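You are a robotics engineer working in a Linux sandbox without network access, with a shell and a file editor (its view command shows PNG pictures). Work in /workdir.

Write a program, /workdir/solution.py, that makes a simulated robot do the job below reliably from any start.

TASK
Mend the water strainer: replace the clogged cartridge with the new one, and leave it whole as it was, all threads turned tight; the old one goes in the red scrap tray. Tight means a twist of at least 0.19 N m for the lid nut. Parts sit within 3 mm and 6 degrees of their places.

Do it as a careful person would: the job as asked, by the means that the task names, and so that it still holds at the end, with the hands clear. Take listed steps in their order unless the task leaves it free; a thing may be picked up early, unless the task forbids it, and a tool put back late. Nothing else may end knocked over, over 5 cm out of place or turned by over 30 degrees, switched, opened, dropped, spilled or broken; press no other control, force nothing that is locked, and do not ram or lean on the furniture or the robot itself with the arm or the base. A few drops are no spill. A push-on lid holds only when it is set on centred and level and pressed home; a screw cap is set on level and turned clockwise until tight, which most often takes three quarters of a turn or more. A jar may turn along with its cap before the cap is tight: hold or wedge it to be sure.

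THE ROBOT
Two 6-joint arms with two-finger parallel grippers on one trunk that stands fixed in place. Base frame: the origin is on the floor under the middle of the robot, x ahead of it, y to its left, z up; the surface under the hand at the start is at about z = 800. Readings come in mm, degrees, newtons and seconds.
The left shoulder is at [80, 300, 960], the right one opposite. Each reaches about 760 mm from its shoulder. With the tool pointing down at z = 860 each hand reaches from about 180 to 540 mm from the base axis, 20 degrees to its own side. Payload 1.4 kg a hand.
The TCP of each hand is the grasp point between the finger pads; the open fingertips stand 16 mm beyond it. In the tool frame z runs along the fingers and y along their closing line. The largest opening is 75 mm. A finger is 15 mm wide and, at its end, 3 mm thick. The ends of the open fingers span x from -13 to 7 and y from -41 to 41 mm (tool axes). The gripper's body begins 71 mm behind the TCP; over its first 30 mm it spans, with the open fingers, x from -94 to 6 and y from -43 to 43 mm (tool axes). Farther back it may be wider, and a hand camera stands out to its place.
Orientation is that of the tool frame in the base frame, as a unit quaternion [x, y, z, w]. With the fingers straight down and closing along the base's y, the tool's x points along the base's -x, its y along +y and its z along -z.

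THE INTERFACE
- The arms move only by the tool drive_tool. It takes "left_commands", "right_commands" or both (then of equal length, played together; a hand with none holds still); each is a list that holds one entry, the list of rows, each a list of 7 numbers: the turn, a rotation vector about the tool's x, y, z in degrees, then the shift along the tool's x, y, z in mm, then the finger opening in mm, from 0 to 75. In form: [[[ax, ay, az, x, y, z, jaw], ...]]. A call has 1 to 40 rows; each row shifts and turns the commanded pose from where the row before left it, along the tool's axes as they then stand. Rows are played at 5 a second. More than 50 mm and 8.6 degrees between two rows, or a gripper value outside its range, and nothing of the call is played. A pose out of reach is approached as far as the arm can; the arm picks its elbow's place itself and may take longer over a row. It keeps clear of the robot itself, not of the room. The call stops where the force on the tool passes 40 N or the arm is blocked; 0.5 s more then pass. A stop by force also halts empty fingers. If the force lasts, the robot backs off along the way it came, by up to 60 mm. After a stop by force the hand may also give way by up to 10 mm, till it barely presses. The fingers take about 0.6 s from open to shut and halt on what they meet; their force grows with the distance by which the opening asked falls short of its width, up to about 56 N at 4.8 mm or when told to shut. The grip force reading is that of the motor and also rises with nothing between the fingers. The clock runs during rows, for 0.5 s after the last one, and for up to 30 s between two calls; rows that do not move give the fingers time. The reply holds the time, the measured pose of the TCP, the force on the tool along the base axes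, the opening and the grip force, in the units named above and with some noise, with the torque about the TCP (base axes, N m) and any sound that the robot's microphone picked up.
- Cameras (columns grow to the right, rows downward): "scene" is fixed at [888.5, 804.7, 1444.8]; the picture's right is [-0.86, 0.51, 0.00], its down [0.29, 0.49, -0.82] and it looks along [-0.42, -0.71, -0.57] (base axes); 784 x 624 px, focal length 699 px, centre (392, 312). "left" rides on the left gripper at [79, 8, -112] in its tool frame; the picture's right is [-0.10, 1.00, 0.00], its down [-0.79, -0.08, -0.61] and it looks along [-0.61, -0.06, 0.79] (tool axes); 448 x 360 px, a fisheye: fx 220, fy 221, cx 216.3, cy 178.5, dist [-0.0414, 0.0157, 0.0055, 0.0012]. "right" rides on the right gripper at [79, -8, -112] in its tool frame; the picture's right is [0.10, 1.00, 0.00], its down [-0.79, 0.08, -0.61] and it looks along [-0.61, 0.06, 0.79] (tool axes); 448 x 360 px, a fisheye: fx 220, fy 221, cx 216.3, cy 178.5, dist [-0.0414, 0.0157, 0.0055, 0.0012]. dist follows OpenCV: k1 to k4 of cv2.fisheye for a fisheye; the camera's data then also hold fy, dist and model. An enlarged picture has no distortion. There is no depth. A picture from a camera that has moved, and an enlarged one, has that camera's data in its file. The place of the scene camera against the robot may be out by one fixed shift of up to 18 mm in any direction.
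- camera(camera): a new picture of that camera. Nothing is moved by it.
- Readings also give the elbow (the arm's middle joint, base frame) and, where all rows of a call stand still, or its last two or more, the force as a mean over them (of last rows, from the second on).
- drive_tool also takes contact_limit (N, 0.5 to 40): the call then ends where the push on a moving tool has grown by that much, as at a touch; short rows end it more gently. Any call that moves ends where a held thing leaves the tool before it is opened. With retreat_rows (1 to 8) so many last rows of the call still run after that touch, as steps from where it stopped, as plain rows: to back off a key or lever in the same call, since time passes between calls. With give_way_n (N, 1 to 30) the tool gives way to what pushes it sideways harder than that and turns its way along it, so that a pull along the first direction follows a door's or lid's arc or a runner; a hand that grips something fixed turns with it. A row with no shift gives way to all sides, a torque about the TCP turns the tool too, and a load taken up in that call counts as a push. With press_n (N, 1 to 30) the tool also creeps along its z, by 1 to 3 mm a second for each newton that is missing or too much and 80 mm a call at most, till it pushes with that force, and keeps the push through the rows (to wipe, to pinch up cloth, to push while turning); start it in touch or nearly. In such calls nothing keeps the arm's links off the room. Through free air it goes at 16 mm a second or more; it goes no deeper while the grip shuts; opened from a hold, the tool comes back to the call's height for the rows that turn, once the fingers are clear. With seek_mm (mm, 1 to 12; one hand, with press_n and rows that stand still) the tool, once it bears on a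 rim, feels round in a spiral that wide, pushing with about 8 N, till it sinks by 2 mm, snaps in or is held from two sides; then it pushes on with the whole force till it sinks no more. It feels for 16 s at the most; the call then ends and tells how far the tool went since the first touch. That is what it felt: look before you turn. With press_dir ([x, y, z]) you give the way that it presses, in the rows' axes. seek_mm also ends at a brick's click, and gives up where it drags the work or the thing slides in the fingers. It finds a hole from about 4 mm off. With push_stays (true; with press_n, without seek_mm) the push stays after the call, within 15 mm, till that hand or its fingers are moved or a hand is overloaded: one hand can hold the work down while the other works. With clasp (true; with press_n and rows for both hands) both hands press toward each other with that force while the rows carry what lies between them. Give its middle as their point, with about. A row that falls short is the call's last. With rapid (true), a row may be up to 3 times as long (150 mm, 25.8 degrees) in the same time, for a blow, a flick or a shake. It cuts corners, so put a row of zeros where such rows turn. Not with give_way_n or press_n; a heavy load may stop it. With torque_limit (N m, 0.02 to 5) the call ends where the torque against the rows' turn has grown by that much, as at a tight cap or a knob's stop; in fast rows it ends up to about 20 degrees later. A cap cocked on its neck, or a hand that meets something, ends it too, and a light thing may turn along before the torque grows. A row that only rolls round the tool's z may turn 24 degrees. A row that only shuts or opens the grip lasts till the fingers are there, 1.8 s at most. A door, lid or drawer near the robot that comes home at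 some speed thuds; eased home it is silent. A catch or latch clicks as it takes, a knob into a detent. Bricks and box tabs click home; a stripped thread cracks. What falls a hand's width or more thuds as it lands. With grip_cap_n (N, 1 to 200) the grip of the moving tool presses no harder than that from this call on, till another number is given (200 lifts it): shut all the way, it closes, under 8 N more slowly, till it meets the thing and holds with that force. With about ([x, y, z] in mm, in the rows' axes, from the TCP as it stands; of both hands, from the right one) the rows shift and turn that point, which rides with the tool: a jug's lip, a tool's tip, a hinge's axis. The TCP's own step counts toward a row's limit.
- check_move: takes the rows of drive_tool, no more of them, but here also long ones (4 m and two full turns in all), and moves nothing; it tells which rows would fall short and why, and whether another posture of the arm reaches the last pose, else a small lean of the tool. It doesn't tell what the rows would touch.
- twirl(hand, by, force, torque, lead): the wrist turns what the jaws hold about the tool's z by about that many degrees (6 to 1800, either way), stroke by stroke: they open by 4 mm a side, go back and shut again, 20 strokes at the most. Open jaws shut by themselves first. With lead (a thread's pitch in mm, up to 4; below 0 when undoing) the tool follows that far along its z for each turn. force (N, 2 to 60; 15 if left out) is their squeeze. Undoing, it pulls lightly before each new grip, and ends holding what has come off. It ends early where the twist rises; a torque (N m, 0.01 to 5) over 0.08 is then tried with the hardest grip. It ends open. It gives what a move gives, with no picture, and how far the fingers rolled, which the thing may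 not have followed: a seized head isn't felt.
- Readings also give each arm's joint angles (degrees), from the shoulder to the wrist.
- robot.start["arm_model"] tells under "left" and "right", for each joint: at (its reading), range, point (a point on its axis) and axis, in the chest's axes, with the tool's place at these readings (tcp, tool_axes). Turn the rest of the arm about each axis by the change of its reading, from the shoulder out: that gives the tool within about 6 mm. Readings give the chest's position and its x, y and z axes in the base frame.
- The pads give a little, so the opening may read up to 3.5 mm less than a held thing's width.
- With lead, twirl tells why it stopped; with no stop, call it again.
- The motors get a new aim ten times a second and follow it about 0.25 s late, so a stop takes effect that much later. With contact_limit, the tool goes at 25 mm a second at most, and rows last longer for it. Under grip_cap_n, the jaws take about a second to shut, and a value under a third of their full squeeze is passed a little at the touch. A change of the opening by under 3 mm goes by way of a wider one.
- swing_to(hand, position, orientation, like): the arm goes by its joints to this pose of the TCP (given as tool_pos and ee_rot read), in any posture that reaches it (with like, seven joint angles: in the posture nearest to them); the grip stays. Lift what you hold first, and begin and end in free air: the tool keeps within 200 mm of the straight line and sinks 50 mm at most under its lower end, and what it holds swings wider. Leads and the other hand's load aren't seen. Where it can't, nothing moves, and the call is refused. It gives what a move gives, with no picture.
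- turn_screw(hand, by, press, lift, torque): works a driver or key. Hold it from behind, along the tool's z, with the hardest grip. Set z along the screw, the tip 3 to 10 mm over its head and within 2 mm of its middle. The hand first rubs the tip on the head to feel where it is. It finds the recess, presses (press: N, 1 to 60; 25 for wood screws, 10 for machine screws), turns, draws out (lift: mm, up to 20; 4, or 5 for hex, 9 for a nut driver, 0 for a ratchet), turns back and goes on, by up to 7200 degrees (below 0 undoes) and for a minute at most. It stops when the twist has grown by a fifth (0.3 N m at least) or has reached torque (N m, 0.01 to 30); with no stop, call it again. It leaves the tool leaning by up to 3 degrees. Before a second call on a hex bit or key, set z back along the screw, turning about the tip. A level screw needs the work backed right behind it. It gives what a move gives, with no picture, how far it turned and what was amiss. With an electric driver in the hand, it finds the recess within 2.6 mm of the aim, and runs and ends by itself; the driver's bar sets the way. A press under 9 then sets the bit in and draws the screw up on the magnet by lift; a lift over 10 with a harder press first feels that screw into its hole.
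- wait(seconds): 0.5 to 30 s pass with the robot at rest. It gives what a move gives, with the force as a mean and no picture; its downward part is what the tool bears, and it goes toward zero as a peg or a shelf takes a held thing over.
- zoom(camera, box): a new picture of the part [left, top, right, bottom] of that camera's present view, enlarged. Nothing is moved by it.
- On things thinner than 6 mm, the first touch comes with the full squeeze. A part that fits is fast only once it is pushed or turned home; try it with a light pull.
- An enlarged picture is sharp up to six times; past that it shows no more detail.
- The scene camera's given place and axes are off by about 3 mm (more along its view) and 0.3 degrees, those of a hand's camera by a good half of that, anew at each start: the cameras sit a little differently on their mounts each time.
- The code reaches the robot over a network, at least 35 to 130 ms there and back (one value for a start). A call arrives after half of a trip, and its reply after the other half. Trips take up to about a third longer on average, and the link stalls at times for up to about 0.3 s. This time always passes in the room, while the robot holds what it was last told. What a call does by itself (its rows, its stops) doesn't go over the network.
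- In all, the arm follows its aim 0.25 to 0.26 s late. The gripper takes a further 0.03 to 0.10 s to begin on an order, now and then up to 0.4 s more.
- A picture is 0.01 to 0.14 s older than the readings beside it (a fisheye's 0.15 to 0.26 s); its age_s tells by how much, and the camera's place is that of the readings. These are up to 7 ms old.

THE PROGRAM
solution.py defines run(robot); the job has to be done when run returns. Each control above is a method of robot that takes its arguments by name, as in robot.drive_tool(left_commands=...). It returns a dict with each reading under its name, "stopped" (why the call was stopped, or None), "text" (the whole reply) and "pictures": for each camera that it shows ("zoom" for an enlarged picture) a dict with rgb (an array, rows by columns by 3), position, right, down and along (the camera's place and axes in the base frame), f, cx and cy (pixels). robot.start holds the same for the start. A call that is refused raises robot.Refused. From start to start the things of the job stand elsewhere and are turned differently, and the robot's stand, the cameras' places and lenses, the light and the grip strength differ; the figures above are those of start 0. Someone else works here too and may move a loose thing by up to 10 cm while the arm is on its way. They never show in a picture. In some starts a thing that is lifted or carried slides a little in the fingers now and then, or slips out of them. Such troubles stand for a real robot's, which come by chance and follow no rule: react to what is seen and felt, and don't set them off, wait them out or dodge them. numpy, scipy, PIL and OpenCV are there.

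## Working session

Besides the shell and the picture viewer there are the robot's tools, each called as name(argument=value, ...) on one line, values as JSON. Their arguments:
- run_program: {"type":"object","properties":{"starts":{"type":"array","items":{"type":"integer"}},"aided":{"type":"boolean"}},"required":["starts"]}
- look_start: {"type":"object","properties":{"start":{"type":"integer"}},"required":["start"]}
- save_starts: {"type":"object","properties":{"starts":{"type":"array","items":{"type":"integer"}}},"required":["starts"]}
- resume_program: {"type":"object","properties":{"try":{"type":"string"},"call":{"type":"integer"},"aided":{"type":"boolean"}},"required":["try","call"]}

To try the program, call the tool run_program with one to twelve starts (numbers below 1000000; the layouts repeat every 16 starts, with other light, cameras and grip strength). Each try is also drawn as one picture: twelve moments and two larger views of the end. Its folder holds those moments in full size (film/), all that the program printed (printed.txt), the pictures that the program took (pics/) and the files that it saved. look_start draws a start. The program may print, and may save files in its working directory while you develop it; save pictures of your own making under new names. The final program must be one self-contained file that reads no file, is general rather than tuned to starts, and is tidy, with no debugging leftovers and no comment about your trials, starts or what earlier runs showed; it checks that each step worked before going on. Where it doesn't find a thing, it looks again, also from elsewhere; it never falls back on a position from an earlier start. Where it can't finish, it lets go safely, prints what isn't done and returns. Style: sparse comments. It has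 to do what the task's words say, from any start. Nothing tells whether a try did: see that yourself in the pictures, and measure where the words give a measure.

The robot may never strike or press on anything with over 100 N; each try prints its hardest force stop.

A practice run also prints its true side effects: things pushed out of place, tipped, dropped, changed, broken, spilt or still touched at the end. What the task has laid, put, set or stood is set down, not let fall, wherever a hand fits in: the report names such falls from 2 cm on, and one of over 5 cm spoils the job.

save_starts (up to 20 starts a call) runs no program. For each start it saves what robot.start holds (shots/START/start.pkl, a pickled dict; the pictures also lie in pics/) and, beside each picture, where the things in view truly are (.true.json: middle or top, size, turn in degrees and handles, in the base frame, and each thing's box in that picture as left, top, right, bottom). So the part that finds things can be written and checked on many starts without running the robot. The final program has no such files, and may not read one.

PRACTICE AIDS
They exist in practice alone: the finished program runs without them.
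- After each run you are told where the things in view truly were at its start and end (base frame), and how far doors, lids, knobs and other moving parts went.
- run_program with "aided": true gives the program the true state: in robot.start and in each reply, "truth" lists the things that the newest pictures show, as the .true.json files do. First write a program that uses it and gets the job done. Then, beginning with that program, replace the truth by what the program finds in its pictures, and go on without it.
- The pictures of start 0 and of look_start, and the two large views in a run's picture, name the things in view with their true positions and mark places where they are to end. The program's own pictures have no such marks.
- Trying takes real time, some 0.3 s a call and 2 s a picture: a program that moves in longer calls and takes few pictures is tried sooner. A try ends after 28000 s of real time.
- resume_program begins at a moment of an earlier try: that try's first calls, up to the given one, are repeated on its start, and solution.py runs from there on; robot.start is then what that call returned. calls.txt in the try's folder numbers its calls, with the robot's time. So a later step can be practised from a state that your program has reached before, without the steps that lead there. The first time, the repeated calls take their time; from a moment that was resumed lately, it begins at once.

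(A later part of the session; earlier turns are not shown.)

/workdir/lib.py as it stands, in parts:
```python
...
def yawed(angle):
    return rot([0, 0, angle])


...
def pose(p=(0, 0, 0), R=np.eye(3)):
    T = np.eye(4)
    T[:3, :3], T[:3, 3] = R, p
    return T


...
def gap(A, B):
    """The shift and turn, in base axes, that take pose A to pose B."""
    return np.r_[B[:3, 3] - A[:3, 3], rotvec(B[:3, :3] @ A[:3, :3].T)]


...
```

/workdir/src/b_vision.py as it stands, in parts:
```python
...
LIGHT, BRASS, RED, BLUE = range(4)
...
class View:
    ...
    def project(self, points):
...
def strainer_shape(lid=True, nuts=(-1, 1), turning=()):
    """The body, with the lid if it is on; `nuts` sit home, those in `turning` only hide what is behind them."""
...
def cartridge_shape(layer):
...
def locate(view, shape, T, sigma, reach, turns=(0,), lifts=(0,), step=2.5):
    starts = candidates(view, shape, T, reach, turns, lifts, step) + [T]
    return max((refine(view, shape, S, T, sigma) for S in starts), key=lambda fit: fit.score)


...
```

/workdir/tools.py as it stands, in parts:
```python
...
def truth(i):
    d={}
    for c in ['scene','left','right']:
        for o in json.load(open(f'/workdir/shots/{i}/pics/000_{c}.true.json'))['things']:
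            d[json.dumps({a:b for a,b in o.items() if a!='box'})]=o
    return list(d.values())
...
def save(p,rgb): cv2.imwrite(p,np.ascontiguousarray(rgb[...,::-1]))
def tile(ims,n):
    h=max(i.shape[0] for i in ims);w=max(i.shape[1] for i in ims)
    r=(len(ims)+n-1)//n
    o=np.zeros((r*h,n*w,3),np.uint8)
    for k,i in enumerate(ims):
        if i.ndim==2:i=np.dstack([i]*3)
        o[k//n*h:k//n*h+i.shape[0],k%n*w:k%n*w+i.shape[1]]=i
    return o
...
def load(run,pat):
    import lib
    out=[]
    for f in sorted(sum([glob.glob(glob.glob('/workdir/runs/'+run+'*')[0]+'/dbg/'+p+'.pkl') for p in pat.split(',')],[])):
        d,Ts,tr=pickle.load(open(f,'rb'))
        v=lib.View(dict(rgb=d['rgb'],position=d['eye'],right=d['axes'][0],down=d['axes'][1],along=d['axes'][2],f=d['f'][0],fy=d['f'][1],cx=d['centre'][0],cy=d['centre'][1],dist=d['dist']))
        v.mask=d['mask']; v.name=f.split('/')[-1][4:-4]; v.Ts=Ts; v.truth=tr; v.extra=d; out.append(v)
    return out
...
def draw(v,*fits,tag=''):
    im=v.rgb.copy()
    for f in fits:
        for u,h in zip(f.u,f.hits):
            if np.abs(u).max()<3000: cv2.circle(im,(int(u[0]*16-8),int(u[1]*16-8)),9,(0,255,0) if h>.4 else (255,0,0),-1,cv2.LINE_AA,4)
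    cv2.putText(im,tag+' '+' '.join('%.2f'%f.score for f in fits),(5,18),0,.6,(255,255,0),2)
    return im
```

```bash
cd /workdir && cat src/b_vision.py
```

```text
# ---------------------------------------------------------------- pictures

LIGHT, BRASS, RED, BLUE = range(4)
CELL = 2.5
GRID = np.dstack(np.meshgrid(np.arange(150, 660, CELL), np.arange(-640, 520, CELL), indexing='ij'))


class View:
    """One picture with its camera; `fix` takes the read frame to the estimated true one."""

    def __init__(self, data, fix=np.eye(4)):
        self.rgb = data['rgb']
        self.eye = carry(fix, data['position'])
        self.axes = np.array([data['right'], data['down'], data['along']]) @ fix[:3, :3].T
        self.f = np.array([data['f'], data.get('fy', data['f'])])
        self.centre = np.array([data['cx'], data['cy']])
        self.dist = data.get('dist')
        self.mask = np.zeros(self.rgb.shape[:2], np.uint8)
        r, g, b = np.moveaxis(cv2.GaussianBlur(self.rgb.astype(np.float32), (0, 0), .7), -1, 0)
        total = r + g + b + 45
        self.layers = [np.log(total), 3 * (r + .5 * g - 1.5 * b) / total,
                       1.5 * (2 * r - g - b) / total, 3 * (b - r) / total]

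    def project(self, points):
        c = (np.asarray(points, float) - self.eye) @ self.axes.T
        if self.dist is None:
            return self.centre + self.f * c[..., :2] / np.maximum(c[..., 2:], 1)
        r = np.linalg.norm(c[..., :2], axis=-1, keepdims=True) + 1e-9
        t = np.arctan2(r, c[..., 2:])
        t = t * (1 + sum(k * t ** (2 * i + 2) for i, k in enumerate(self.dist)))
        return self.centre + self.f * c[..., :2] * t / r

    def scale(self, points):
        """Pixels to a millimetre at these points."""
        d = np.asarray(points) - self.eye
        return self.f[0] / np.maximum(d @ self.axes[2] if self.dist is None else np.linalg.norm(d, axis=-1), 30)

    def shows(self, u):
        h, w = self.mask.shape
        x, y = np.clip(u[..., 0], 0, w - 1).astype(int), np.clip(u[..., 1], 0, h - 1).astype(int)
        inside = self.dist is None or np.linalg.norm(u - self.centre, axis=-1) < .93 * self.f[0]
        return (x > 2) & (y > 2) & (x < w - 3) & (y < h - 3) & inside & (self.mask[y, x] == 0)

    def cover(self, points):
        u = np.clip(self.project(points), -5e3, 5e3)
        cv2.fillConvexPoly(self.mask, cv2.convexHull(np.int32(u)), 1)

    def cover_fingers(self, T, jaw):
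        sections = [(17, (-7, 5), (-1.5, 4)), (-20, (-25, 8), (-1.5, 14)), (-60, (-70, 9), (-1.5, 34))]
        for s in (-1, 1):
            self.cover(carry(T, [[x, s * (jaw / 2 + y), z] for z, xs, ys in sections for x in xs for y in ys]))
        self.cover(carry(T, [[x, y, z] for x in (-90, -40, 8) for y in (-72, -36, 0, 36, 72) for z in (-62, -150)]))

    def plan(self, height):
        """The colour layers laid out over the bench at this height, and which cells are in sight."""
        u = self.project(np.dstack([GRID, np.full(GRID.shape[:2], TABLE + height)]))
        return [sample(layer, u) for layer in self.layers], self.shows(u)

    def colour(self, points):
        u = self.project(points)
        u = u[self.shows(u)]
        return np.array([np.median(sample(layer, u)) if len(u) else np.nan for layer in self.layers])


def sample(layer, u):
    return map_coordinates(layer, [u[..., 1] - .5, u[..., 0] - .5], order=1, mode='nearest')


# ---------------------------------------------------------------- shapes and their edges
# A solid is an upright prism: middle x, y, half sizes, corner radius, foot and top.

def disc(x, r, z0, z1):
    return (x, 0, r, r, r, z0, z1)


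def outline(solid, z, step):
    x, y, hx, hy, r = solid[:5]
    points, normals = [], []
    for k, (sx, sy) in enumerate([(1, 1), (-1, 1), (-1, -1), (1, -1)]):
        corner = np.array([x + sx * (hx - r), y + sy * (hy - r)])
        n = max(2, int(r * np.pi / 2 / step))
        a = (k + (np.arange(n) + .5) / n) * np.pi / 2
        normals.append(np.c_[np.cos(a), np.sin(a)])
        points.append(corner + r * normals[-1])
        out = np.array([np.cos((k + 1) * np.pi / 2), np.sin((k + 1) * np.pi / 2)])
        length = 2 * ((hy if k % 2 else hx) - r)
        n = int(length / step)
        normals.append(np.tile(out, (n, 1)))
        points.append(corner + r * out + np.outer((np.arange(n) + .5) / max(n, 1) * length, [-out[1], out[0]]))
    points, normals = np.vstack(points), np.vstack(normals)
    return np.c_[points, np.full(len(points), z)], np.c_[normals, np.zeros(len(points))]


def hidden(points, eye, solids):
    d = eye - points
    d /= np.linalg.norm(d, axis=1)[:, None]
    Q = points[:, None] + d[:, None] * np.r_[1:12:1.0, 12:110:2.5][None, :, None]
    out = np.zeros(len(points), bool)
    for x, y, hx, hy, r, z0, z1 in solids:
        ax = np.maximum(np.abs(Q[..., 0] - x) - hx + r, 0)
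        ay = np.maximum(np.abs(Q[..., 1] - y) - hy + r, 0)
        out |= ((np.hypot(ax, ay) < r - .05) & (Q[..., 2] > z0 + .05) & (Q[..., 2] < z1 - .05)).any(1)
    return out


class Edges:
    """Edge samples seen from `eye`: place, way out, way along, colour layer, and whether the inside is higher."""

    def __init__(self, eye, solids):
        self.eye, self.solids, self.rows = eye, list(solids), []

    def add(self, points, out, along, layer, sign):
        n = len(points)
        self.rows.append(np.c_[points, np.broadcast_to(out, (n, 3)), np.broadcast_to(along, (n, 3)),
                               np.full(n, layer), np.full(n, sign)])

    def rim(self, solid, z, layer, sign, side='all', out=None, step=2.0):
        P, N = outline(solid, z, step)
        facing = ((self.eye - P) * N).sum(1) / np.linalg.norm(self.eye - P, axis=1)
        k = {'all': facing > -2, 'near': facing > .06, 'far': facing < -.02}[side]
        self.add(P[k], N[k] if out is None else out, np.cross(UP, N[k]), layer, sign)

    def flanks(self, solid, layer, sign, step=2.0):
        P, N = outline(solid, solid[5], .3 if solid[2] < 30 else 1)
        facing = ((self.eye - P) * N).sum(1)
        z = np.arange(solid[5] + step / 2, solid[6], step)
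        for i in np.nonzero(facing * np.roll(facing, -1) < 0)[0]:
            self.add(np.c_[np.tile(P[i, :2], (len(z), 1)), z], N[i], UP, layer, sign)

    def silhouette(self, solid, layer, sign, step=2.0):
        self.rim(solid, solid[6], layer, sign, 'far', step=step)
        self.rim(solid, solid[5], layer, sign, 'near', -UP, step)
        self.flanks(solid, layer, sign, step)

    def visible(self):
        E = np.vstack(self.rows)
        return E[~hidden(E[:, :3] + .15 * E[:, 3:6], self.eye, self.solids)]


STUD_X, STUD_TOP, WELL_FLOOR, BODY_TOP, LID_TOP = 56.0, 61.0, 8.0, 42.0, 50.0
BODY = (0, 0, 70, 25.9, 6, .6, BODY_TOP)
BARBS = [(s * 85, 0, 16, 10, 1, 11, 31) for s in (-1, 1)]


def lid_solids(z):
    return [(0, 0, 70, 26.1, 6, z, z + 7.8), disc(0, 22, z + 7.8, z + 24)]


def knurl(x, z):
    return disc(x, 12.2, z + 5.1, z + 15.05)


def strainer_shape(lid=True, nuts=(-1, 1), turning=()):
    """The body, with the lid if it is on; `nuts` sit home, those in `turning` only hide what is behind them."""
    def edges(eye):
        e = Edges(eye, [BODY] + BARBS + [disc(s * STUD_X, 13.5, 54, 72) for s in turning])
        e.rim(BODY, BODY[5], BRASS, 1, 'near', -UP)
        e.flanks(BODY, BRASS, 1)
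        if lid:
            e.solids += lid_solids(BODY_TOP)
            e.rim(BODY, BODY_TOP - .1, BRASS, 1, 'near', UP)
            e.rim(e.solids[-2], e.solids[-2][6], LIGHT, 1)
        else:
            e.solids += [disc(0, 16.5, BODY_TOP, 59)]
            e.rim(BODY, BODY_TOP - .2, BRASS, 1, 'far')
            e.rim(BODY, BODY_TOP - .3, LIGHT, 1, 'near')
            for s in (-1, 1):
                e.flanks(disc(s * STUD_X, 2.95, 50, 59), BRASS, -1, 1)
        for s in nuts:
            e.solids.append(knurl(s * STUD_X, LID_TOP))
            e.silhouette(e.solids[-1], LIGHT, -1, 1.5)
        return e.visible()
    return edges


def lid_shape(eye):
    e = Edges(eye, lid_solids(0))
    e.rim(e.solids[0], 7.8, LIGHT, 1)
    for s in (-1, 1):
        e.rim(disc(s * STUD_X, 3.7, 0, 8), 7.9, LIGHT, -1, step=.7)
    e.flanks(e.solids[1], LIGHT, 0)
    return e.visible()


def nut_shape(eye):
    e = Edges(eye, [knurl(0, 0)])
    e.silhouette(e.solids[0], LIGHT, -1, 1)
    e.rim(e.solids[0], 15.05, LIGHT, 1, 'near', step=1)
    e.rim(disc(0, 11.2, 0, 16), 16, LIGHT, -1, 'near', step=1)
    e.rim(disc(0, 3.2, 0, 16), 15.06, LIGHT, -1, step=.6)
    return e.visible()


def cartridge_shape(layer):
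    def edges(eye):
        e = Edges(eye, [disc(0, 15.7, 3, 49.5)])
        e.rim(e.solids[0], 49.6, layer, 1, 'far', step=1.2)
        e.rim(e.solids[0], 49.6, LIGHT, 1, 'near', step=1.2)
        e.flanks(e.solids[0], layer, 1, 1.5)
        e.rim(e.solids[0], 3, layer, 1, 'near', -UP, 1.2)
        return e.visible()
    return edges


def tray_shape(eye):
    e = Edges(eye, [(0, 0, 60, 60, 9, .5, 29.5)])
    e.silhouette(e.solids[0], RED, 1)
    return e.visible()


def corners(T, size):
    return carry(T, [[x, y, z] for x in (-size[0], size[0]) for y in (-size[1], size[1]) for z in (0, size[2])])


# ---------------------------------------------------------------- fitting a shape to a picture

def in_picture(view, E, T):
    P = carry(T, E[:, :3])
    u = view.project(P)
    along = view.project(P + .1 * E[:, 6:9] @ T[:3, :3].T) - u
    n = np.c_[along[:, 1], -along[:, 0]] / (np.linalg.norm(along, axis=1)[:, None] + 1e-9)
    out = view.project(P + .1 * E[:, 3:6] @ T[:3, :3].T) - u
    return P, u, n * np.sign((out * n).sum(1))[:, None]


def signed(values, sign):
    """Edge response with the expected polarity; sign 0 takes either."""
    return np.where(sign == 0, np.abs(values), values * sign)


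def candidates(view, shape, T, reach, turns=(0,), lifts=(0,), step=2.5, keep=3):
    """The best poses on a grid round T, by the agreement of edge directions."""
    blur = max(1.0, .6 * step * view.scale(T[:3, 3]))
    fields = []
    for layer in view.layers:
        gy, gx = np.gradient(layer)
        fields.append(cv2.GaussianBlur(np.dstack([gx, gy]) / (np.hypot(gx, gy) + .05)[..., None], (0, 0), blur) * blur)
    fields = np.array(fields)
    h, w = view.mask.shape
    g = step * np.arange(-int(reach / step), int(reach / step) + 1)
    shifts = np.array([[x, y, 0] for x in g for y in g])
    found = []
    for turn in turns:
        turned = pose(T[:3, 3], yawed(turn) @ T[:3, :3])
        E = shape(carry(inv(turned), view.eye))
        E = E[::1 + len(E) // 200]
        for dz in lifts:
            P, _, n = in_picture(view, E, raised(turned, dz))
            U = view.project(P[None] + shifts[:, None])
            G = fields[E[:, 9].astype(int), np.clip(U[..., 1], 0, h - 1).astype(int), np.clip(U[..., 0], 0, w - 1).astype(int)]
            score = (np.clip(signed(-(G * n).sum(-1), E[:, 10]), -.3, .8) * view.shows(U)).mean(1)
            found += [(score[i], shifted(turned, shifts[i] + UP * dz)) for i in np.argsort(-score)[:keep]]
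    return [T for _, T in sorted(found, key=lambda f: -f[0])[:keep]]


class Fit:
    def __init__(self, T, score, spread):
        self.T, self.score, self.spread = T, score, spread


def refine(view, shape, T, prior, sigma, widths=(3, 2, 1.5, 1, .7, .5, .4, .4)):
    """Pulls the shape's edges onto the picture's; sigma says how far it may stray from the prior."""
    stiffness = 1 / np.array(sigma, float) ** 2
    for k, width in enumerate(widths):
        if k % 3 == 0:
            E = shape(carry(inv(T), view.eye))
        P, u, n = in_picture(view, E, T)
        px = view.scale(P)
        w = np.maximum(width * px, 1.2)
        offsets = np.linspace(-2, 2, 33) * w[:, None]
        U = u[:, None] + offsets[..., None] * n[:, None]
        g = np.zeros(offsets.shape)
        for layer in set(E[:, 9].astype(int)):
            m = E[:, 9] == layer
            half = .75 * n[m, None]
            g[m] = sample(view.layers[layer], U[m] - half) - sample(view.layers[layer], U[m] + half)
        g = np.maximum(signed(g, E[:, 10:11]), 0)
        best = np.arange(len(g)), (g ** 2 * np.exp(-.5 * (offsets / w[:, None]) ** 2)).argmax(1)
        peak = g ** 3 * (np.abs(offsets - offsets[best][:, None]) <= np.maximum(1.5, w / 4)[:, None]) + 1e-12
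        d = (peak * offsets).sum(1) / peak.sum(1)
        shown = view.shows(u)
        trust = shown * g[best] ** 2 / (g[best] ** 2 + .06 ** 2)
        moves = [np.broadcast_to(a, P.shape) for a in np.eye(3)] + [np.radians(np.cross(a, P - T[:3, 3])) for a in np.eye(3)]
        J = np.array([((view.project(P + .1 * m) - u) * n).sum(1) * 10 for m in moves]).T
        pull, x = gap(T, prior), np.zeros(6)
        for _ in range(4):
            weight = trust / (1 + ((d - J @ x) / (.6 * w)) ** 2) / (3 * w) ** 2
            spread = inv(J.T @ (J * weight[:, None]) + np.diag(stiffness))
            x = spread @ (J.T @ (weight * d) + stiffness * pull)
        T = pose(T[:3, 3] + x[:3], rot(x[3:]) @ T[:3, :3])
    hits = trust * np.exp(-.5 * ((d - J @ x) / np.maximum(.5 * px, 1)) ** 2)
    fit = Fit(T, hits.sum() / max(shown.sum(), .4 * len(shown), 1), spread)
    fit.__dict__.update(u=u, hits=hits, res=(d - J @ x) / px, E=E, J=J, px=px, n=n, P=P, weight=weight)  # DEV
    return fit


def locate(view, shape, T, sigma, reach, turns=(0,), lifts=(0,), step=2.5):
    starts = candidates(view, shape, T, reach, turns, lifts, step) + [T]
    return max((refine(view, shape, S, T, sigma) for S in starts), key=lambda fit: fit.score)


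# ---------------------------------------------------------------- searching the bench

def patches(mask, least):
    """Middles of the mask's connected patches of at least so many square millimetres, largest first."""
    mask = cv2.morphologyEx(mask.astype(np.uint8), cv2.MORPH_CLOSE, np.ones((5, 5)))
    n, labels = cv2.connectedComponents(mask)
    cells = sorted((GRID[labels == k] for k in range(1, n)), key=len, reverse=True)
    return [c.mean(0) for c in cells if len(c) * CELL ** 2 >= least]


def brass_patches(view):
    layers, shown = view.plan(22)
    return patches(shown & (layers[BRASS] > .45) & (layers[RED] < .75 * layers[BRASS]), 500)


def red_patches(view):
    layers, shown = view.plan(20)
    return patches(shown & (layers[RED] > .75) & (layers[RED] > .8 * layers[BRASS]), 3000)


def round_tops(view, height, radius, layer, sign, keep=6):
    """Places where a level disc of this radius stands out at this height, best first."""
    layers, shown = view.plan(height)
    slopes = np.gradient(cv2.GaussianBlur(layers[layer], (0, 0), .7))
    n = int(radius / CELL) + 3
    d = np.mgrid[-n:n + 1, -n:n + 1] * CELL
    r = np.hypot(*d) + 1e-6
    ring = np.exp(-.5 * ((r - radius) / 2.0) ** 2)
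    score = sum(cv2.filter2D(g * shown / (np.hypot(*slopes) + .06), -1, -sign * ring * way / r / ring.sum())
                for g, way in zip(slopes, d))
    peaks = (score == cv2.dilate(score, np.ones((11, 11)))) & (score > .15)
    return list(GRID[peaks][np.argsort(-score[peaks])][:keep])


def bare_bench(view):
    """Cells that show the bench's own dark blue."""
    layers, shown = view.plan(0)
    light, blue = (cv2.medianBlur(layers[k], 5) for k in (LIGHT, BLUE))
    bench = shown & (blue > .15) & (np.abs(GRID[..., 0] - 400) < 150)
    if bench.sum() < 500:
        return np.zeros_like(shown)
    return shown & (blue > .5 * np.median(blue[bench])) & (light < np.median(light[bench]) + .6)
```

```bash
cd /workdir && cat src/dev.py src/x3.py mk.sh tools.py sheet.py; ls; ls runs
```

```text
# ---- development hooks
import pickle, os, time
np.set_printoptions(linewidth=200, suppress=True, precision=1)
_out = open('out.txt', 'w', buffering=1); _n = [0]; CALLS = [0]; TRUTH = {}; NOW = [0]
def log(*a): print('[%d|%.0f]' % (CALLS[0], NOW[0]), *a, file=_out)
def shot(tag, view, *fits):
    im = view.rgb.copy()
    cs, _ = cv2.findContours(view.mask, cv2.RETR_LIST, cv2.CHAIN_APPROX_SIMPLE); cv2.drawContours(im, cs, -1, (0, 255, 255), 1)
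    for f in fits:
        for u, h in zip(f.u, f.hits):
            if np.abs(u).max() < 3000: cv2.circle(im, (int(u[0] * 16 - 8), int(u[1] * 16 - 8)), 9, (0, 255, 0) if h > .4 else (255, 0, 0), -1, cv2.LINE_AA, 4)
    cv2.putText(im, '%d %s ' % (CALLS[0], tag) + ' '.join('%.2f' % f.score for f in fits), (5, 18), 0, .6, (255, 255, 0), 2)
    os.makedirs('dbg', exist_ok=True); _n[0] += 1
    cv2.imwrite('dbg/%03d_%d_%s.jpg' % (_n[0], CALLS[0], tag), im[..., ::-1], [cv2.IMWRITE_JPEG_QUALITY, 92])
    d = {k: v for k, v in view.__dict__.items() if k != 'layers'}
    pickle.dump((d, [f.T for f in fits], dict(TRUTH)), open('dbg/%03d_%d_%s.pkl' % (_n[0], CALLS[0], tag), 'wb'))
class Spy:
    def __init__(s, robot): s._r = robot; s.start = robot.start; s.Refused = robot.Refused; s.note(robot.start)
    def note(s, r):
        NOW[0] = r.get('t', NOW[0])
        if 'truth' in r:
            nuts = [o for o in r['truth'] if o['name'] == 'lid nut']
            TRUTH.update({o['name']: o for o in r['truth']}); TRUTH['nuts'] = nuts
    def __getattr__(s, name):
        def call(**k):
            r = getattr(s._r, name)(**k); CALLS[0] += 1; s.note(r); return r
        return call
def tr(*names):
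    out = []
    for n in names:
        for o in (TRUTH.get('nuts', []) if n == 'nuts' else [TRUTH[k] for k in TRUTH if n in k and k != 'nuts' and 'centre' in TRUTH[k]]):
            out.append('%s %s y%d t%d' % (o['name'][-8:], [int(v) for v in o['centre']], o['yaw'], o['tilt']))
    return ' | '.join(out)

def box_points(T, hx, hy, z0, z1): return carry(T, [[x, y, z] for x in (-hx, hx) for y in (-hy, hy) for z in (z0, z1)])
class X:
    def __init__(s, robot, park=True):
        s.robot = robot = Spy(robot)
        b = TRUTH['strainer body']
        s.arms = [Arm(robot, 'right'), Arm(robot, 'left')]; s.A = s.arms[0]
        if park: s.arms[1].move(hand_pose([250, 300, 1005], 0, 0), step=40, still=0)
        s.W = Whereabouts(s.arms, pose(b['centre'], yawed(b['yaw'])))
        s.LOG = []; s.nuts = [-1, 1]; s.lid = True; s.b = b
    def sight(s, reach=6, **k):
        A, W = s.A, s.W
        v = A.look(box_points(W.T, 72, 28, 0, 66))
        f = locate(v, strainer_shape(s.lid, s.nuts), W.T, (15, 15, 15, 5, 5, 5), reach, **k)
        s.LOG.append((A.q.copy(), A.aim.copy(), inv(A.T @ pose(A.mount)) @ f.T, f.score, f.seen, CALLS[0])); pickle.dump((s.LOG, A.chain.__dict__, s.b), open('log.pkl', 'wb'))
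        g = gap(W.T, f.T); shot('s', v, f)
        if f.score > .5: W.update(A, f.T)
        log('sight', '%.2f' % f.score, g, A.mount, W.x)
    def c(s, e, z): return carry(s.W.T, [56 * e, 0, z])
    def err(s, e): return carry(inv(s.W.T), carry(s.A.T, PINCH)) - [56 * e, 0, 0]
    def arc(s, e, a, b, z, per=8):
        n = int(abs(b - a) / per) + 1; h = s.A.heading(s.c(e, 0))
        return [hand_pose(s.c(e, z), h + a + (b - a) * k / n, 10) for k in range(1, n + 1)]
    def nut(s, e): return min(TRUTH['nuts'], key=lambda o: np.hypot(*(o['centre'][:2] - s.c(e, 0)[:2])))
    def snap(s, tag, p, r=25): shot(tag, s.A.look(box_points(pose(p), r, r, -r, r)))
    def undo(s, e, spot):
        A, W = s.A, s.W; h = A.heading(s.c(e, 0)); a = 0
        A.move(hand_pose(s.c(e, 100), h, 10), jaw=60); s.sight(30, turns=(-4, 0, 4), lifts=(-10, 0, 10))
        A.move(hand_pose(s.c(e, 88), h, 10)); s.sight()
        for d in (90, 0, -90):
            A.swivel(s.arc(e, a, d, 88, 16), rapid=True, still=4); s.sight(); a = d
        z = 62
        A.move(hand_pose(s.c(e, z), h - 90, 10), jaw=40, step=8); s.sight(); log('down', s.err(e))
        for k in range(11):
            t0 = time.time()
            A.rest(0, 1); w = A.width
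            A.swivel(s.arc(e, -90, 90, z), learn=False, still=1)
            log('turned', w, s.err(e), A.force, A.torque * 100, A.aim - A.q, s.nut(e)['centre'], s.nut(e)['yaw'], tr('body'))
            if k >= 8: break
            A.rest(40, 1); W.loosen(.3)
            A.swivel(s.arc(e, 90, -90, z, 16), rapid=True, still=4); s.sight()
            log('back', s.err(e), A.aim - A.q, '%.0f' % (time.time() - t0))
        s.nuts.remove(e); s.snap('held', carry(A.T, PINCH))
        A.move(hand_pose(s.c(e, 90), h + 90, 10), step=6); log('lift', s.err(e), A.force, s.nut(e), tr('body'))
        A.swivel(s.arc(e, 90, 0, 90)); s.sight(); s.snap('held', s.c(e, 75))
        A.move(hand_pose([*spot, 890], A.heading(spot), 10))
        A.move(hand_pose([*spot, 807], A.heading(spot), 10), step=10); log('set', carry(A.T, PINCH), A.force, tr('nuts'))
        s.snap('set', [*spot, 808]); A.rest(44, 2)
        A.move(hand_pose([*spot, 840], A.heading(spot), 10)); s.snap('parked', [*spot, 808]); log(tr('nuts'))
        A.move(hand_pose([*spot, 900], A.heading(spot), 10), still=0)
    def tight(s, e):
        A, W = s.A, s.W; h = A.heading(s.c(e, 0)); a = 0
        A.move(hand_pose(s.c(e, 100), h, 10), jaw=60); s.sight(30, turns=(-4, 0, 4), lifts=(-10, 0, 10))
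        A.move(hand_pose(s.c(e, 88), h, 10)); s.sight()
        for d in (90, 0, -90, -45, 0, 45, 90, 45, 0):
            A.swivel(s.arc(e, a, d, 88, 16), rapid=True, still=4); s.sight(); a = d
        z = 61
        A.move(hand_pose(s.c(e, z), h, 10), jaw=40, step=8); s.sight(); log('down', s.err(e))
        A.rest(0, 2); a = 0
        for b in [*range(2, 22, 2), 50, 45, *range(40, -50, -4)]:
            A.swivel(s.arc(e, a, b, z), learn=False, still=3); a = b
            log('t', b, '%.1f' % wrap(yaw_of(A.T) - 180 - h), s.err(e), A.force, A.torque * 100, A.aim - A.q, s.nut(e)['yaw'], tr('body'), A.reply['text'].count('sound'))
        log(A.reply['text'])
        A.rest(40, 2)
def run(robot):
    s = X(robot); A = s.A
    if s.b['centre'][0] == 361: return s.tight(1)
    spots = {378: [(265, -200), (325, -220), (280, -70)], 436: [(330, -140), (370, -170), (300, -40)]}[s.b['centre'][0]]
    s.undo(1, spots[0]); s.undo(-1, spots[1])
    W = s.W; h = W.x[2] + 90
    A.move(hand_pose(s.c(0, 100), h, 10), jaw=62); s.sight()
    A.move(hand_pose(s.c(0, 60), h, 10), step=8); s.sight()
    A.rest(0, 2); s.sight(); log('lid', A.width, A.force)
    s.lid = False
    for z in (85, 110):
        A.move(hand_pose(s.c(0, z), h, 10), step=6); s.snap('lid', s.c(0, 60), 70); log('lid', A.force, tr('r lid', 'body'))
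    spot = spots[2]
    A.move(hand_pose([*spot, 910], h, 10)); A.move(hand_pose([*spot, 815], h, 10), step=10); log('set', carry(A.T, PINCH), A.force, tr('r lid'))
    A.rest(62, 2); A.move(hand_pose([*spot, 860], h, 10)); s.snap('lid', [*spot, 810], 70); s.snap('hole', np.r_[spot, 808] + W.T[:3, 0] * 56, 15)
    A.move(hand_pose([*spot, 910], h, 10), hand_pose(s.c(0, 100), h, 10)); s.sight(); s.snap('old', s.c(0, 45), 25); s.snap('stud', s.c(1, 52), 15)
    log({k: v for k, v in TRUTH.items() if 'clog' in k})
#!/bin/bash
cd /workdir/src; cat a_geom.py b_vision.py c_arm.py dev.py "$@" > ../solution.py; python3 -m py_compile ../solution.py
import json,pickle,numpy as np,cv2
def truth(i):
    d={}
    for c in ['scene','left','right']:
        for o in json.load(open(f'/workdir/shots/{i}/pics/000_{c}.true.json'))['things']:
            d[json.dumps({a:b for a,b in o.items() if a!='box'})]=o
    return list(d.values())
def start(i): return pickle.load(open(f'/workdir/shots/{i}/start.pkl','rb'))
def save(p,rgb): cv2.imwrite(p,np.ascontiguousarray(rgb[...,::-1]))
def tile(ims,n):
    h=max(i.shape[0] for i in ims);w=max(i.shape[1] for i in ims)
    r=(len(ims)+n-1)//n
    o=np.zeros((r*h,n*w,3),np.uint8)
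    for k,i in enumerate(ims):
        if i.ndim==2:i=np.dstack([i]*3)
        o[k//n*h:k//n*h+i.shape[0],k%n*w:k%n*w+i.shape[1]]=i
    return o
import glob
def load(run,pat):
    import lib
    out=[]
    for f in sorted(sum([glob.glob(glob.glob('/workdir/runs/'+run+'*')[0]+'/dbg/'+p+'.pkl') for p in pat.split(',')],[])):
        d,Ts,tr=pickle.load(open(f,'rb'))
        v=lib.View(dict(rgb=d['rgb'],position=d['eye'],right=d['axes'][0],down=d['axes'][1],along=d['axes'][2],f=d['f'][0],fy=d['f'][1],cx=d['centre'][0],cy=d['centre'][1],dist=d['dist']))
        v.mask=d['mask']; v.name=f.split('/')[-1][4:-4]; v.Ts=Ts; v.truth=tr; v.extra=d; out.append(v)
    return out
def rect(v,T,r,px=400,grid=1):
    import lib
    g=(np.mgrid[0:px,0:px].transpose(1,2,0)[...,::-1]+.5)/px*2*r-r
    u=(v.project(lib.carry(T,np.dstack([g,np.zeros((px,px))])))-.5).astype(np.float32)
    im=cv2.remap(v.rgb,u[...,0],u[...,1],cv2.INTER_CUBIC)
    for k in np.arange(-int(r/grid),int(r/grid)+1)*grid:
        c=int((k+r)/2/r*px); L=8 if round(k/grid)%5==0 else 3
        cv2.line(im,(c,px//2-L),(c,px//2+L),(0,255,255),1); cv2.line(im,(px//2-L,c),(px//2+L,c),(0,255,255),1)
    return im
def draw(v,*fits,tag=''):
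    im=v.rgb.copy()
    for f in fits:
        for u,h in zip(f.u,f.hits):
            if np.abs(u).max()<3000: cv2.circle(im,(int(u[0]*16-8),int(u[1]*16-8)),9,(0,255,0) if h>.4 else (255,0,0),-1,cv2.LINE_AA,4)
    cv2.putText(im,tag+' '+' '.join('%.2f'%f.score for f in fits),(5,18),0,.6,(255,255,0),2)
    return im
import sys,glob,cv2
from tools import *
# sheet.py run pattern size cols [slice]
d=sys.argv[1]
if d=='last': d=sorted(glob.glob('/workdir/runs/*'))[-1]
elif not d.startswith('/'): d=glob.glob('/workdir/runs/'+d+'*')[0]
f=sorted(sum([glob.glob(d+'/'+(p if '/' in p else 'dbg/'+p+'.jpg')) for p in sys.argv[2].split(',')],[]))
if len(sys.argv)>5: f=eval('f['+sys.argv[5]+']')
s=int(sys.argv[3]);ims=[cv2.imread(x)[...,::-1] for x in f]
save('/workdir/v/a.png',tile([cv2.resize(i,(s,s*i.shape[0]//i.shape[1]),interpolation=cv2.INTER_AREA) for i in ims],int(sys.argv[4])));print(len(f))
__pycache__
cal.pkl
calib.py
ex2.py
ex3.py
ex4.py
exlib.py
hy.pkl
kin.py
lib.py
mk.sh
pics
runs
sheet.py
shots
solution.py
src
start0
t1.py
t10.py
t11.py
t12.py
t13.py
t2.py
t3.py
t4.py
t5.py
t6.py
t7.py
t8.py
t9.py
tools.py
v
vis.py
002_start0
004_start0
004_start14
004_start9
005_start0
006_start0
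007_start0
008_start0
009_start0
009_start14
009_start9
010_start0
010_start14
010_start9
011_start0
011_start9
```

```bash
cd /workdir && python3 sheet.py 011_start0 '*held,*set,*parked,*lid,*hole,*old,*stud' 380 4 && cat runs/011_start0/out.txt | tail -22 | cut -c1-420
```

```text
14
[109|231] sight 0.82 [ 1.1  0.7 -0.1  0.1 -0.1 -0.1] [-0.3 -0.9 -0.4] [ 375.1 -104.9  -77.1]
[109|231] back [ 1.6 -1.1 65.1] [-0.5  0.1 -0.   0.5  0.6  0.5] 37
[111|238] turned 23.2 [-1.5  0.3 65.5] [ 0.2 -0.5  1.6] [ 3. 13. -7.] [-0.   0.1  0.1  0.7  0.3 -1.7] [365.0, -50.0, 861.0] 96.0 ner body [378, -104, 830] y-77 t0
[114|244] sight 0.81 [-0.1 -0.  -0.1 -0.1 -0.   0. ] [-0.3 -0.9 -0.4] [ 375.1 -104.9  -77.1]
[114|244] back [ 1.4 -0.1 65.4] [-0.4  0.1 -0.   0.5  0.5  0.6] 33
[116|251] turned 23.5 [-1.6  0.5 66. ] [0.5 0.9 1.9] [ 2. 19. -8.] [ 0.   0.1  0.1  0.7  0.3 -1.6] [365.0, -50.0, 862.0] -84.0 ner body [378, -104, 830] y-77 t0
[119|256] sight 0.81 [ 0.1  0.1  0.2  0.  -0.  -0. ] [-0.3 -0.9 -0.4] [ 375.1 -104.9  -77.1]
[119|256] back [ 0.7  0.1 65.6] [-0.4  0.3 -0.2  0.8  0.6  0.8] 35
[121|263] turned 23.2 [-1.2  0.3 65.6] [-0.3  0.4  1.6] [-1. -2. -7.] [ 0.1  0.2 -0.1  0.9  0.3 -1.1] [366.0, -49.0, 862.0] 95.0 ner body [378, -104, 830] y-77 t0
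[123|266] lift [ 2.3 -1.  83.8] [ 0.1 -0.4 -2.7] {'name': 'lid nut', 'centre': [364.0, -53.0, 880.0], 'size': [25.0, 25.0, 16.0], 'yaw': 95.0, 'tilt': 2, 'foot_top_z': [871.0, 888.0]} ner body [378, -104, 830] y-77 t0
[125|269] sight 0.89 [ 1.9  1.  -0.2  0.8 -0.8  0.2] [-0.3 -0.9 -0.4] [ 374.5 -104.9  -77.3]
[128|276] set [ 320.4 -222.5  809.5] [-0.8 -0.9  8.1] lid nut [326, -223, 808] y-16 t2 | lid nut [259, -204, 808] y11 t0
[132|278] lid nut [326, -224, 808] y-16 t0 | lid nut [259, -204, 808] y11 t0
[135|282] sight 0.90 [-1.6  2.5 -0.7  0.7 -0.4  0.5] [-0.3 -1.  -0.5] [ 376.4 -103.7  -77.4]
[137|285] sight 0.90 [-0.4  0.4 -0.2  0.6 -0.7  0.1] [-0.4 -1.1 -0.4] [ 376.1 -103.9  -77.5]
[139|287] sight 0.89 [ 0.9 -1.2  0.3  0.6 -0.6 -0. ] [-0.4 -1.1 -0.3] [ 375.9 -103.9  -77.6]
[139|287] lid 43.8 [-0.3  0.2  0.9]
[141|290] lid [ 0.3  0.7 -7.4] iner lid [378, -105, 865] y-77 t1 | ner body [378, -104, 830] y-77 t0
[143|292] lid [ 0.  -0.2 -7.2] iner lid [374, -107, 895] y-77 t2 | ner body [378, -104, 830] y-77 t0
[145|298] set [274.3 -73.4 815.3] [-0.4 -0.5  5.4] iner lid [276, -73, 812] y-76 t0
[151|304] sight 0.92 [-0.2 -0.8  0.   0.3 -1.  -0.1] [-0.5 -1.3 -0.6] [ 375.4 -104.3  -77.7]
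[153|304] {'clogged cartridge': {'name': 'clogged cartridge', 'centre': [378.0, -104.0, 833.0], 'size': [32.0, 32.0, 50.0], 'yaw': -77.0, 'tilt': 0, 'foot_top_z': [808.0, 858.0]}}
```

View /workdir/v/a.png

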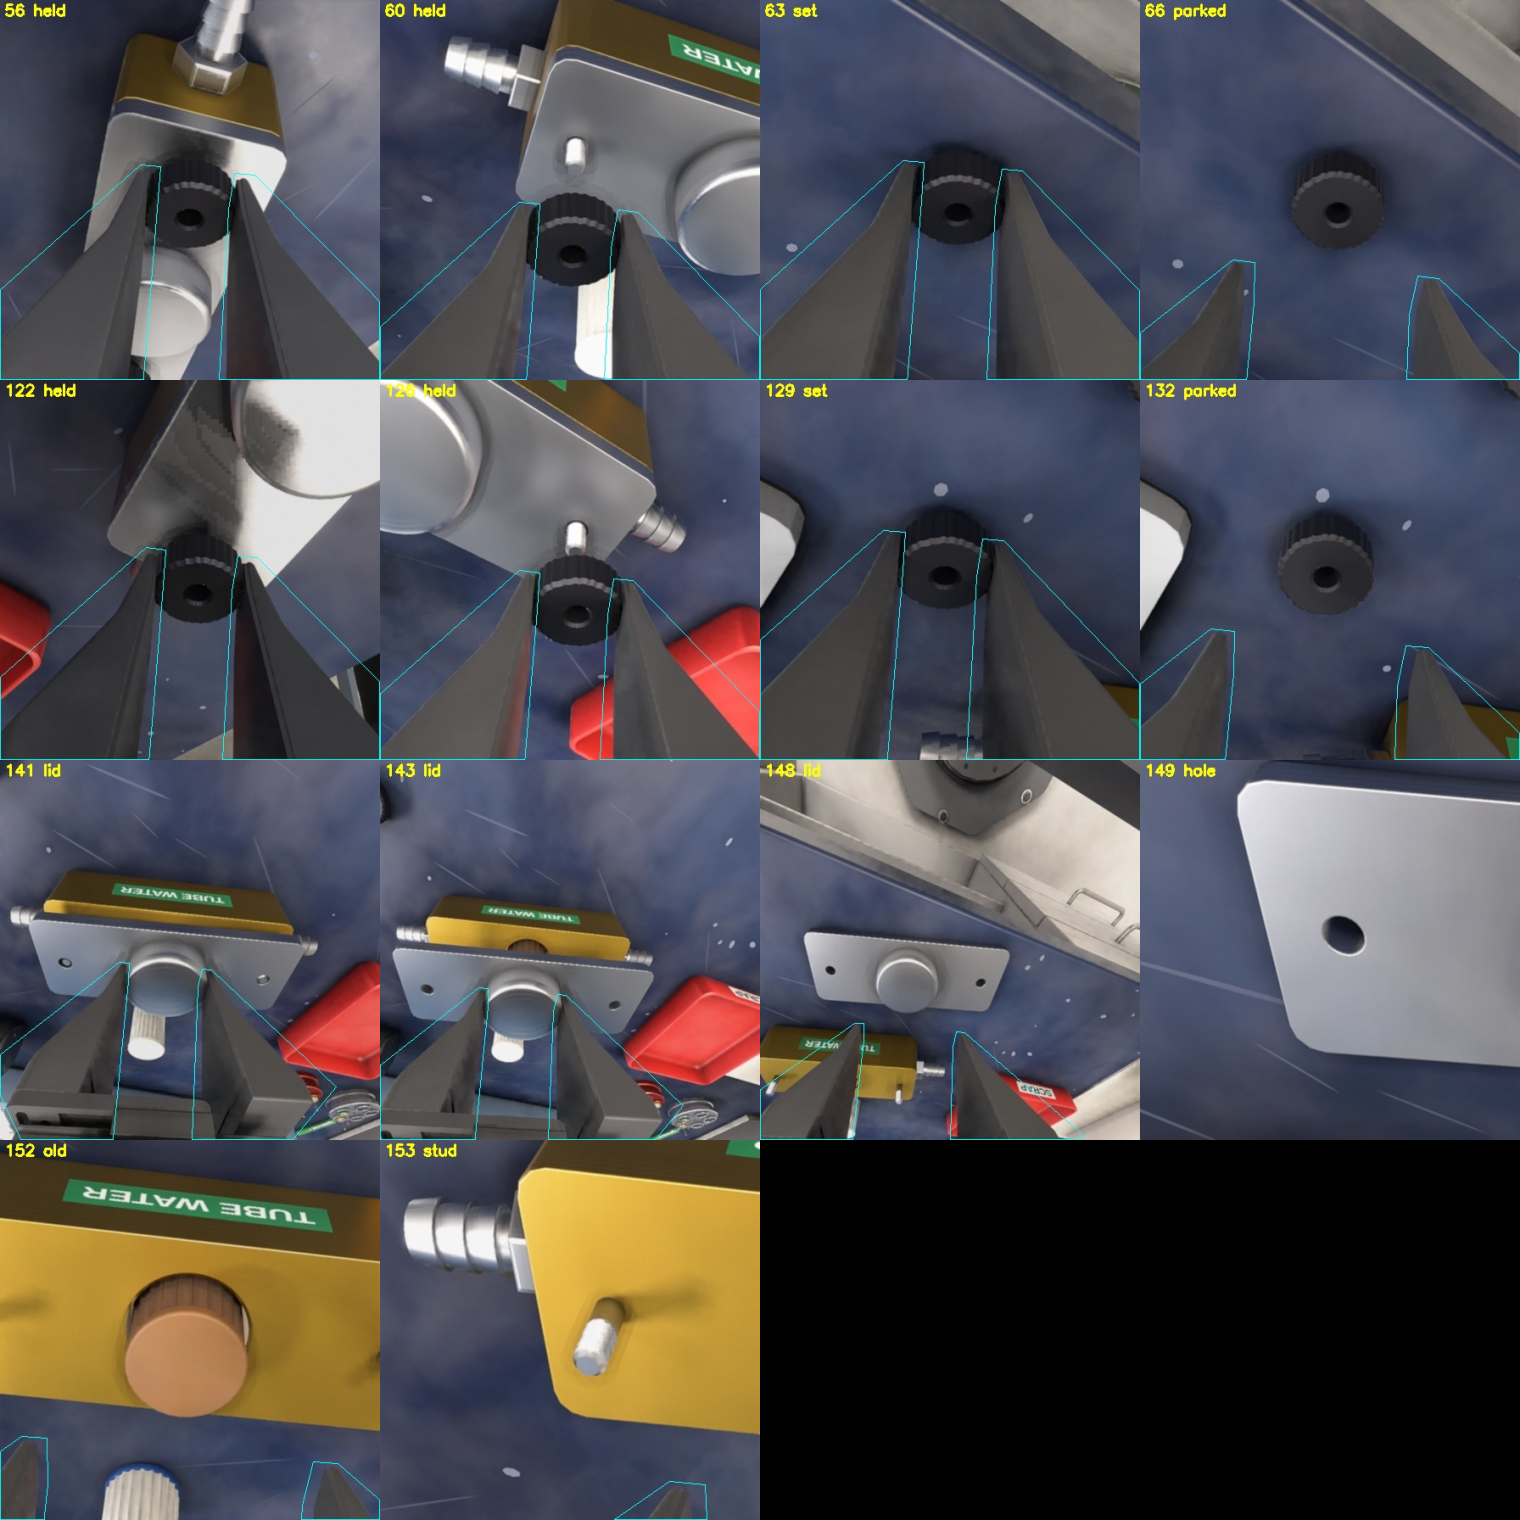

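View /workdir/start0/pics/000_scene.png

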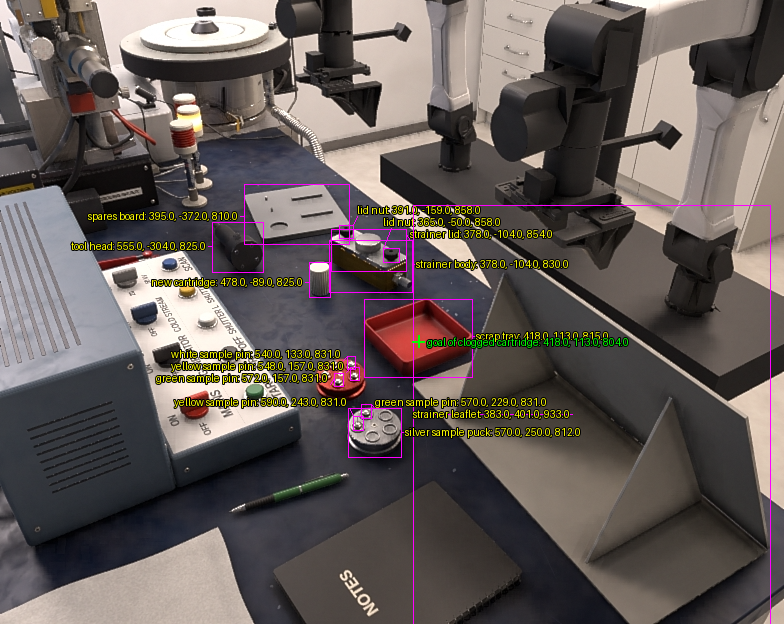

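```bash
cd /workdir && cat src/a_geom.py src/b_vision.py src/c_arm.py > lib.py && cat > t14.py <<'E'
from lib import *
from tools import *
import time
np.set_printoptions(linewidth=200, suppress=True, precision=2)
vs=load('011_start0','*held,*set,*parked,*lid,*hole,*old,*stud')
ims=[]
for v in vs:
    tr=v.truth; t0=time.time()
    def T_of(o): return pose([o['centre'][0]-2.5,o['centre'][1],o['foot_top_z'][0]],yawed(o['yaw']))
    aim=v.eye+v.axes[2]*140
    if any(k in v.name for k in('held','set','parked')):
        def off(o):
            u=v.project(np.array(o['centre'])); return np.linalg.norm(u-np.array(v.rgb.shape[:2])/2)
        o=min(tr['nuts'],key=off); T=T_of(o)
        f=locate(v,nut_shape,T,(10,10,3,3,3,.1),10,step=1.5)
    elif 'lid' in v.name or 'hole' in v.name:
        T=T_of(tr['strainer lid']); f=locate(v,lid_shape,T,(10,10,5,3,3,4),10,turns=(-3,0,3))
    elif 'stud' in v.name:
        T=T_of(tr['strainer body']); f=locate(v,strainer_shape(False,()),T,(10,10,5,3,3,4),10)
    else:
        T=T_of(tr['clogged cartridge']); f=locate(v,cartridge_shape(RED),T,(10,10,3,2,2,.1),10)
    print(v.name,'%.2f'%f.score,gap(T,f.T),np.sqrt(np.diag(f.spread)),'%.2fs'%(time.time()-t0))
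    ims.append(cv2.resize(draw(v,f,tag=v.name),(380,380),interpolation=cv2.INTER_AREA))
v=load('011_start0','*151_s')[0]; T=T_of(v.truth['strainer body'])
f=locate(v,strainer_shape(False,()),T,(10,10,5,3,3,4),10); print(f.score,gap(T,f.T),np.sqrt(np.diag(f.spread))); ims.append(cv2.resize(draw(v,f),(380,380)))
T=T_of(v.truth['new cartridge']);f=locate(v,cartridge_shape(LIGHT),T,(10,10,3,2,2,.1),10); print(f.score,gap(T,f.T),np.sqrt(np.diag(f.spread))); ims.append(cv2.resize(draw(v,f),(380,380)))
save('v/a.png',tile(ims,4))
E
python3 t14.py
```

```text
56_held 0.81 [ 3.38  4.61 -0.8   0.09 -0.78 -0.  ] [1.14 1.67 1.86 1.62 2.07 0.1 ] 0.35s
60_held 0.89 [ 7.69  1.67 -0.69 -0.19 -0.87 -0.  ] [1.6  1.04 1.68 2.02 1.58 0.1 ] 0.32s
63_set 0.81 [ 4.92  2.61  0.77 -0.65  0.7   0.  ] [1.83 1.16 1.96 1.95 1.73 0.1 ] 0.34s
66_parked 0.71 [ 5.06  2.93  1.17  0.47 -0.72  0.  ] [1.08 0.76 1.55 1.76 1.66 0.1 ] 0.37s
122_held 0.83 [-1.37  1.36 -0.22  0.73  0.37 -0.  ] [1.36 1.37 1.69 1.74 1.82 0.1 ] 0.36s
126_held 0.90 [ 1.22 -0.07 -0.84  0.5  -0.09  0.  ] [1.16 1.13 1.51 1.76 1.71 0.1 ] 0.35s
129_set 0.84 [-4.55  0.79 -1.3  -0.27  0.92  0.  ] [1.63 0.84 1.73 1.98 1.57 0.1 ] 0.33s
132_parked 0.78 [-4.63  1.68 -1.    0.5  -0.4   0.  ] [1.1  0.62 1.48 1.73 1.57 0.1 ] 0.36s
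141_lid 0.87 [-0.48 -0.3   1.55 -0.44  1.45 -0.24] [0.51 0.48 0.44 0.91 0.86 0.68] 0.41s
143_lid 0.87 [ 0.24 -0.06  2.85 -0.71  1.91 -0.14] [0.54 0.51 0.45 1.01 0.94 0.7 ] 0.37s
148_lid 0.88 [-0.1  -0.19  1.41 -0.25  0.17 -0.72] [0.48 0.34 0.72 0.88 0.96 0.51] 0.35s
149_hole 0.97 [ 0.75 -0.5  -0.25  0.25  0.42 -0.43] [1.52 0.66 2.59 1.61 1.46 0.96] 0.46s
152_old 0.40 [ 0.5  -0.19 -0.84  0.47 -0.55  0.  ] [1.19 0.79 1.48 0.93 0.94 0.1 ] 0.36s
153_stud 0.67 [-1.51 -0.68 -0.17 -0.02  0.96 -0.68] [2.02 0.91 2.57 1.   1.26 0.95] 0.50s
0.9427113750623972 [-0.3  -0.89  0.35  0.06 -0.16 -0.72] [0.31 0.3  0.51 0.63 0.4  0.36]
0.8562508005751898 [-1.31 -2.18 -0.22  0.48 -0.88  0.  ] [1.86 0.69 1.76 1.03 1.33 0.1 ]
```

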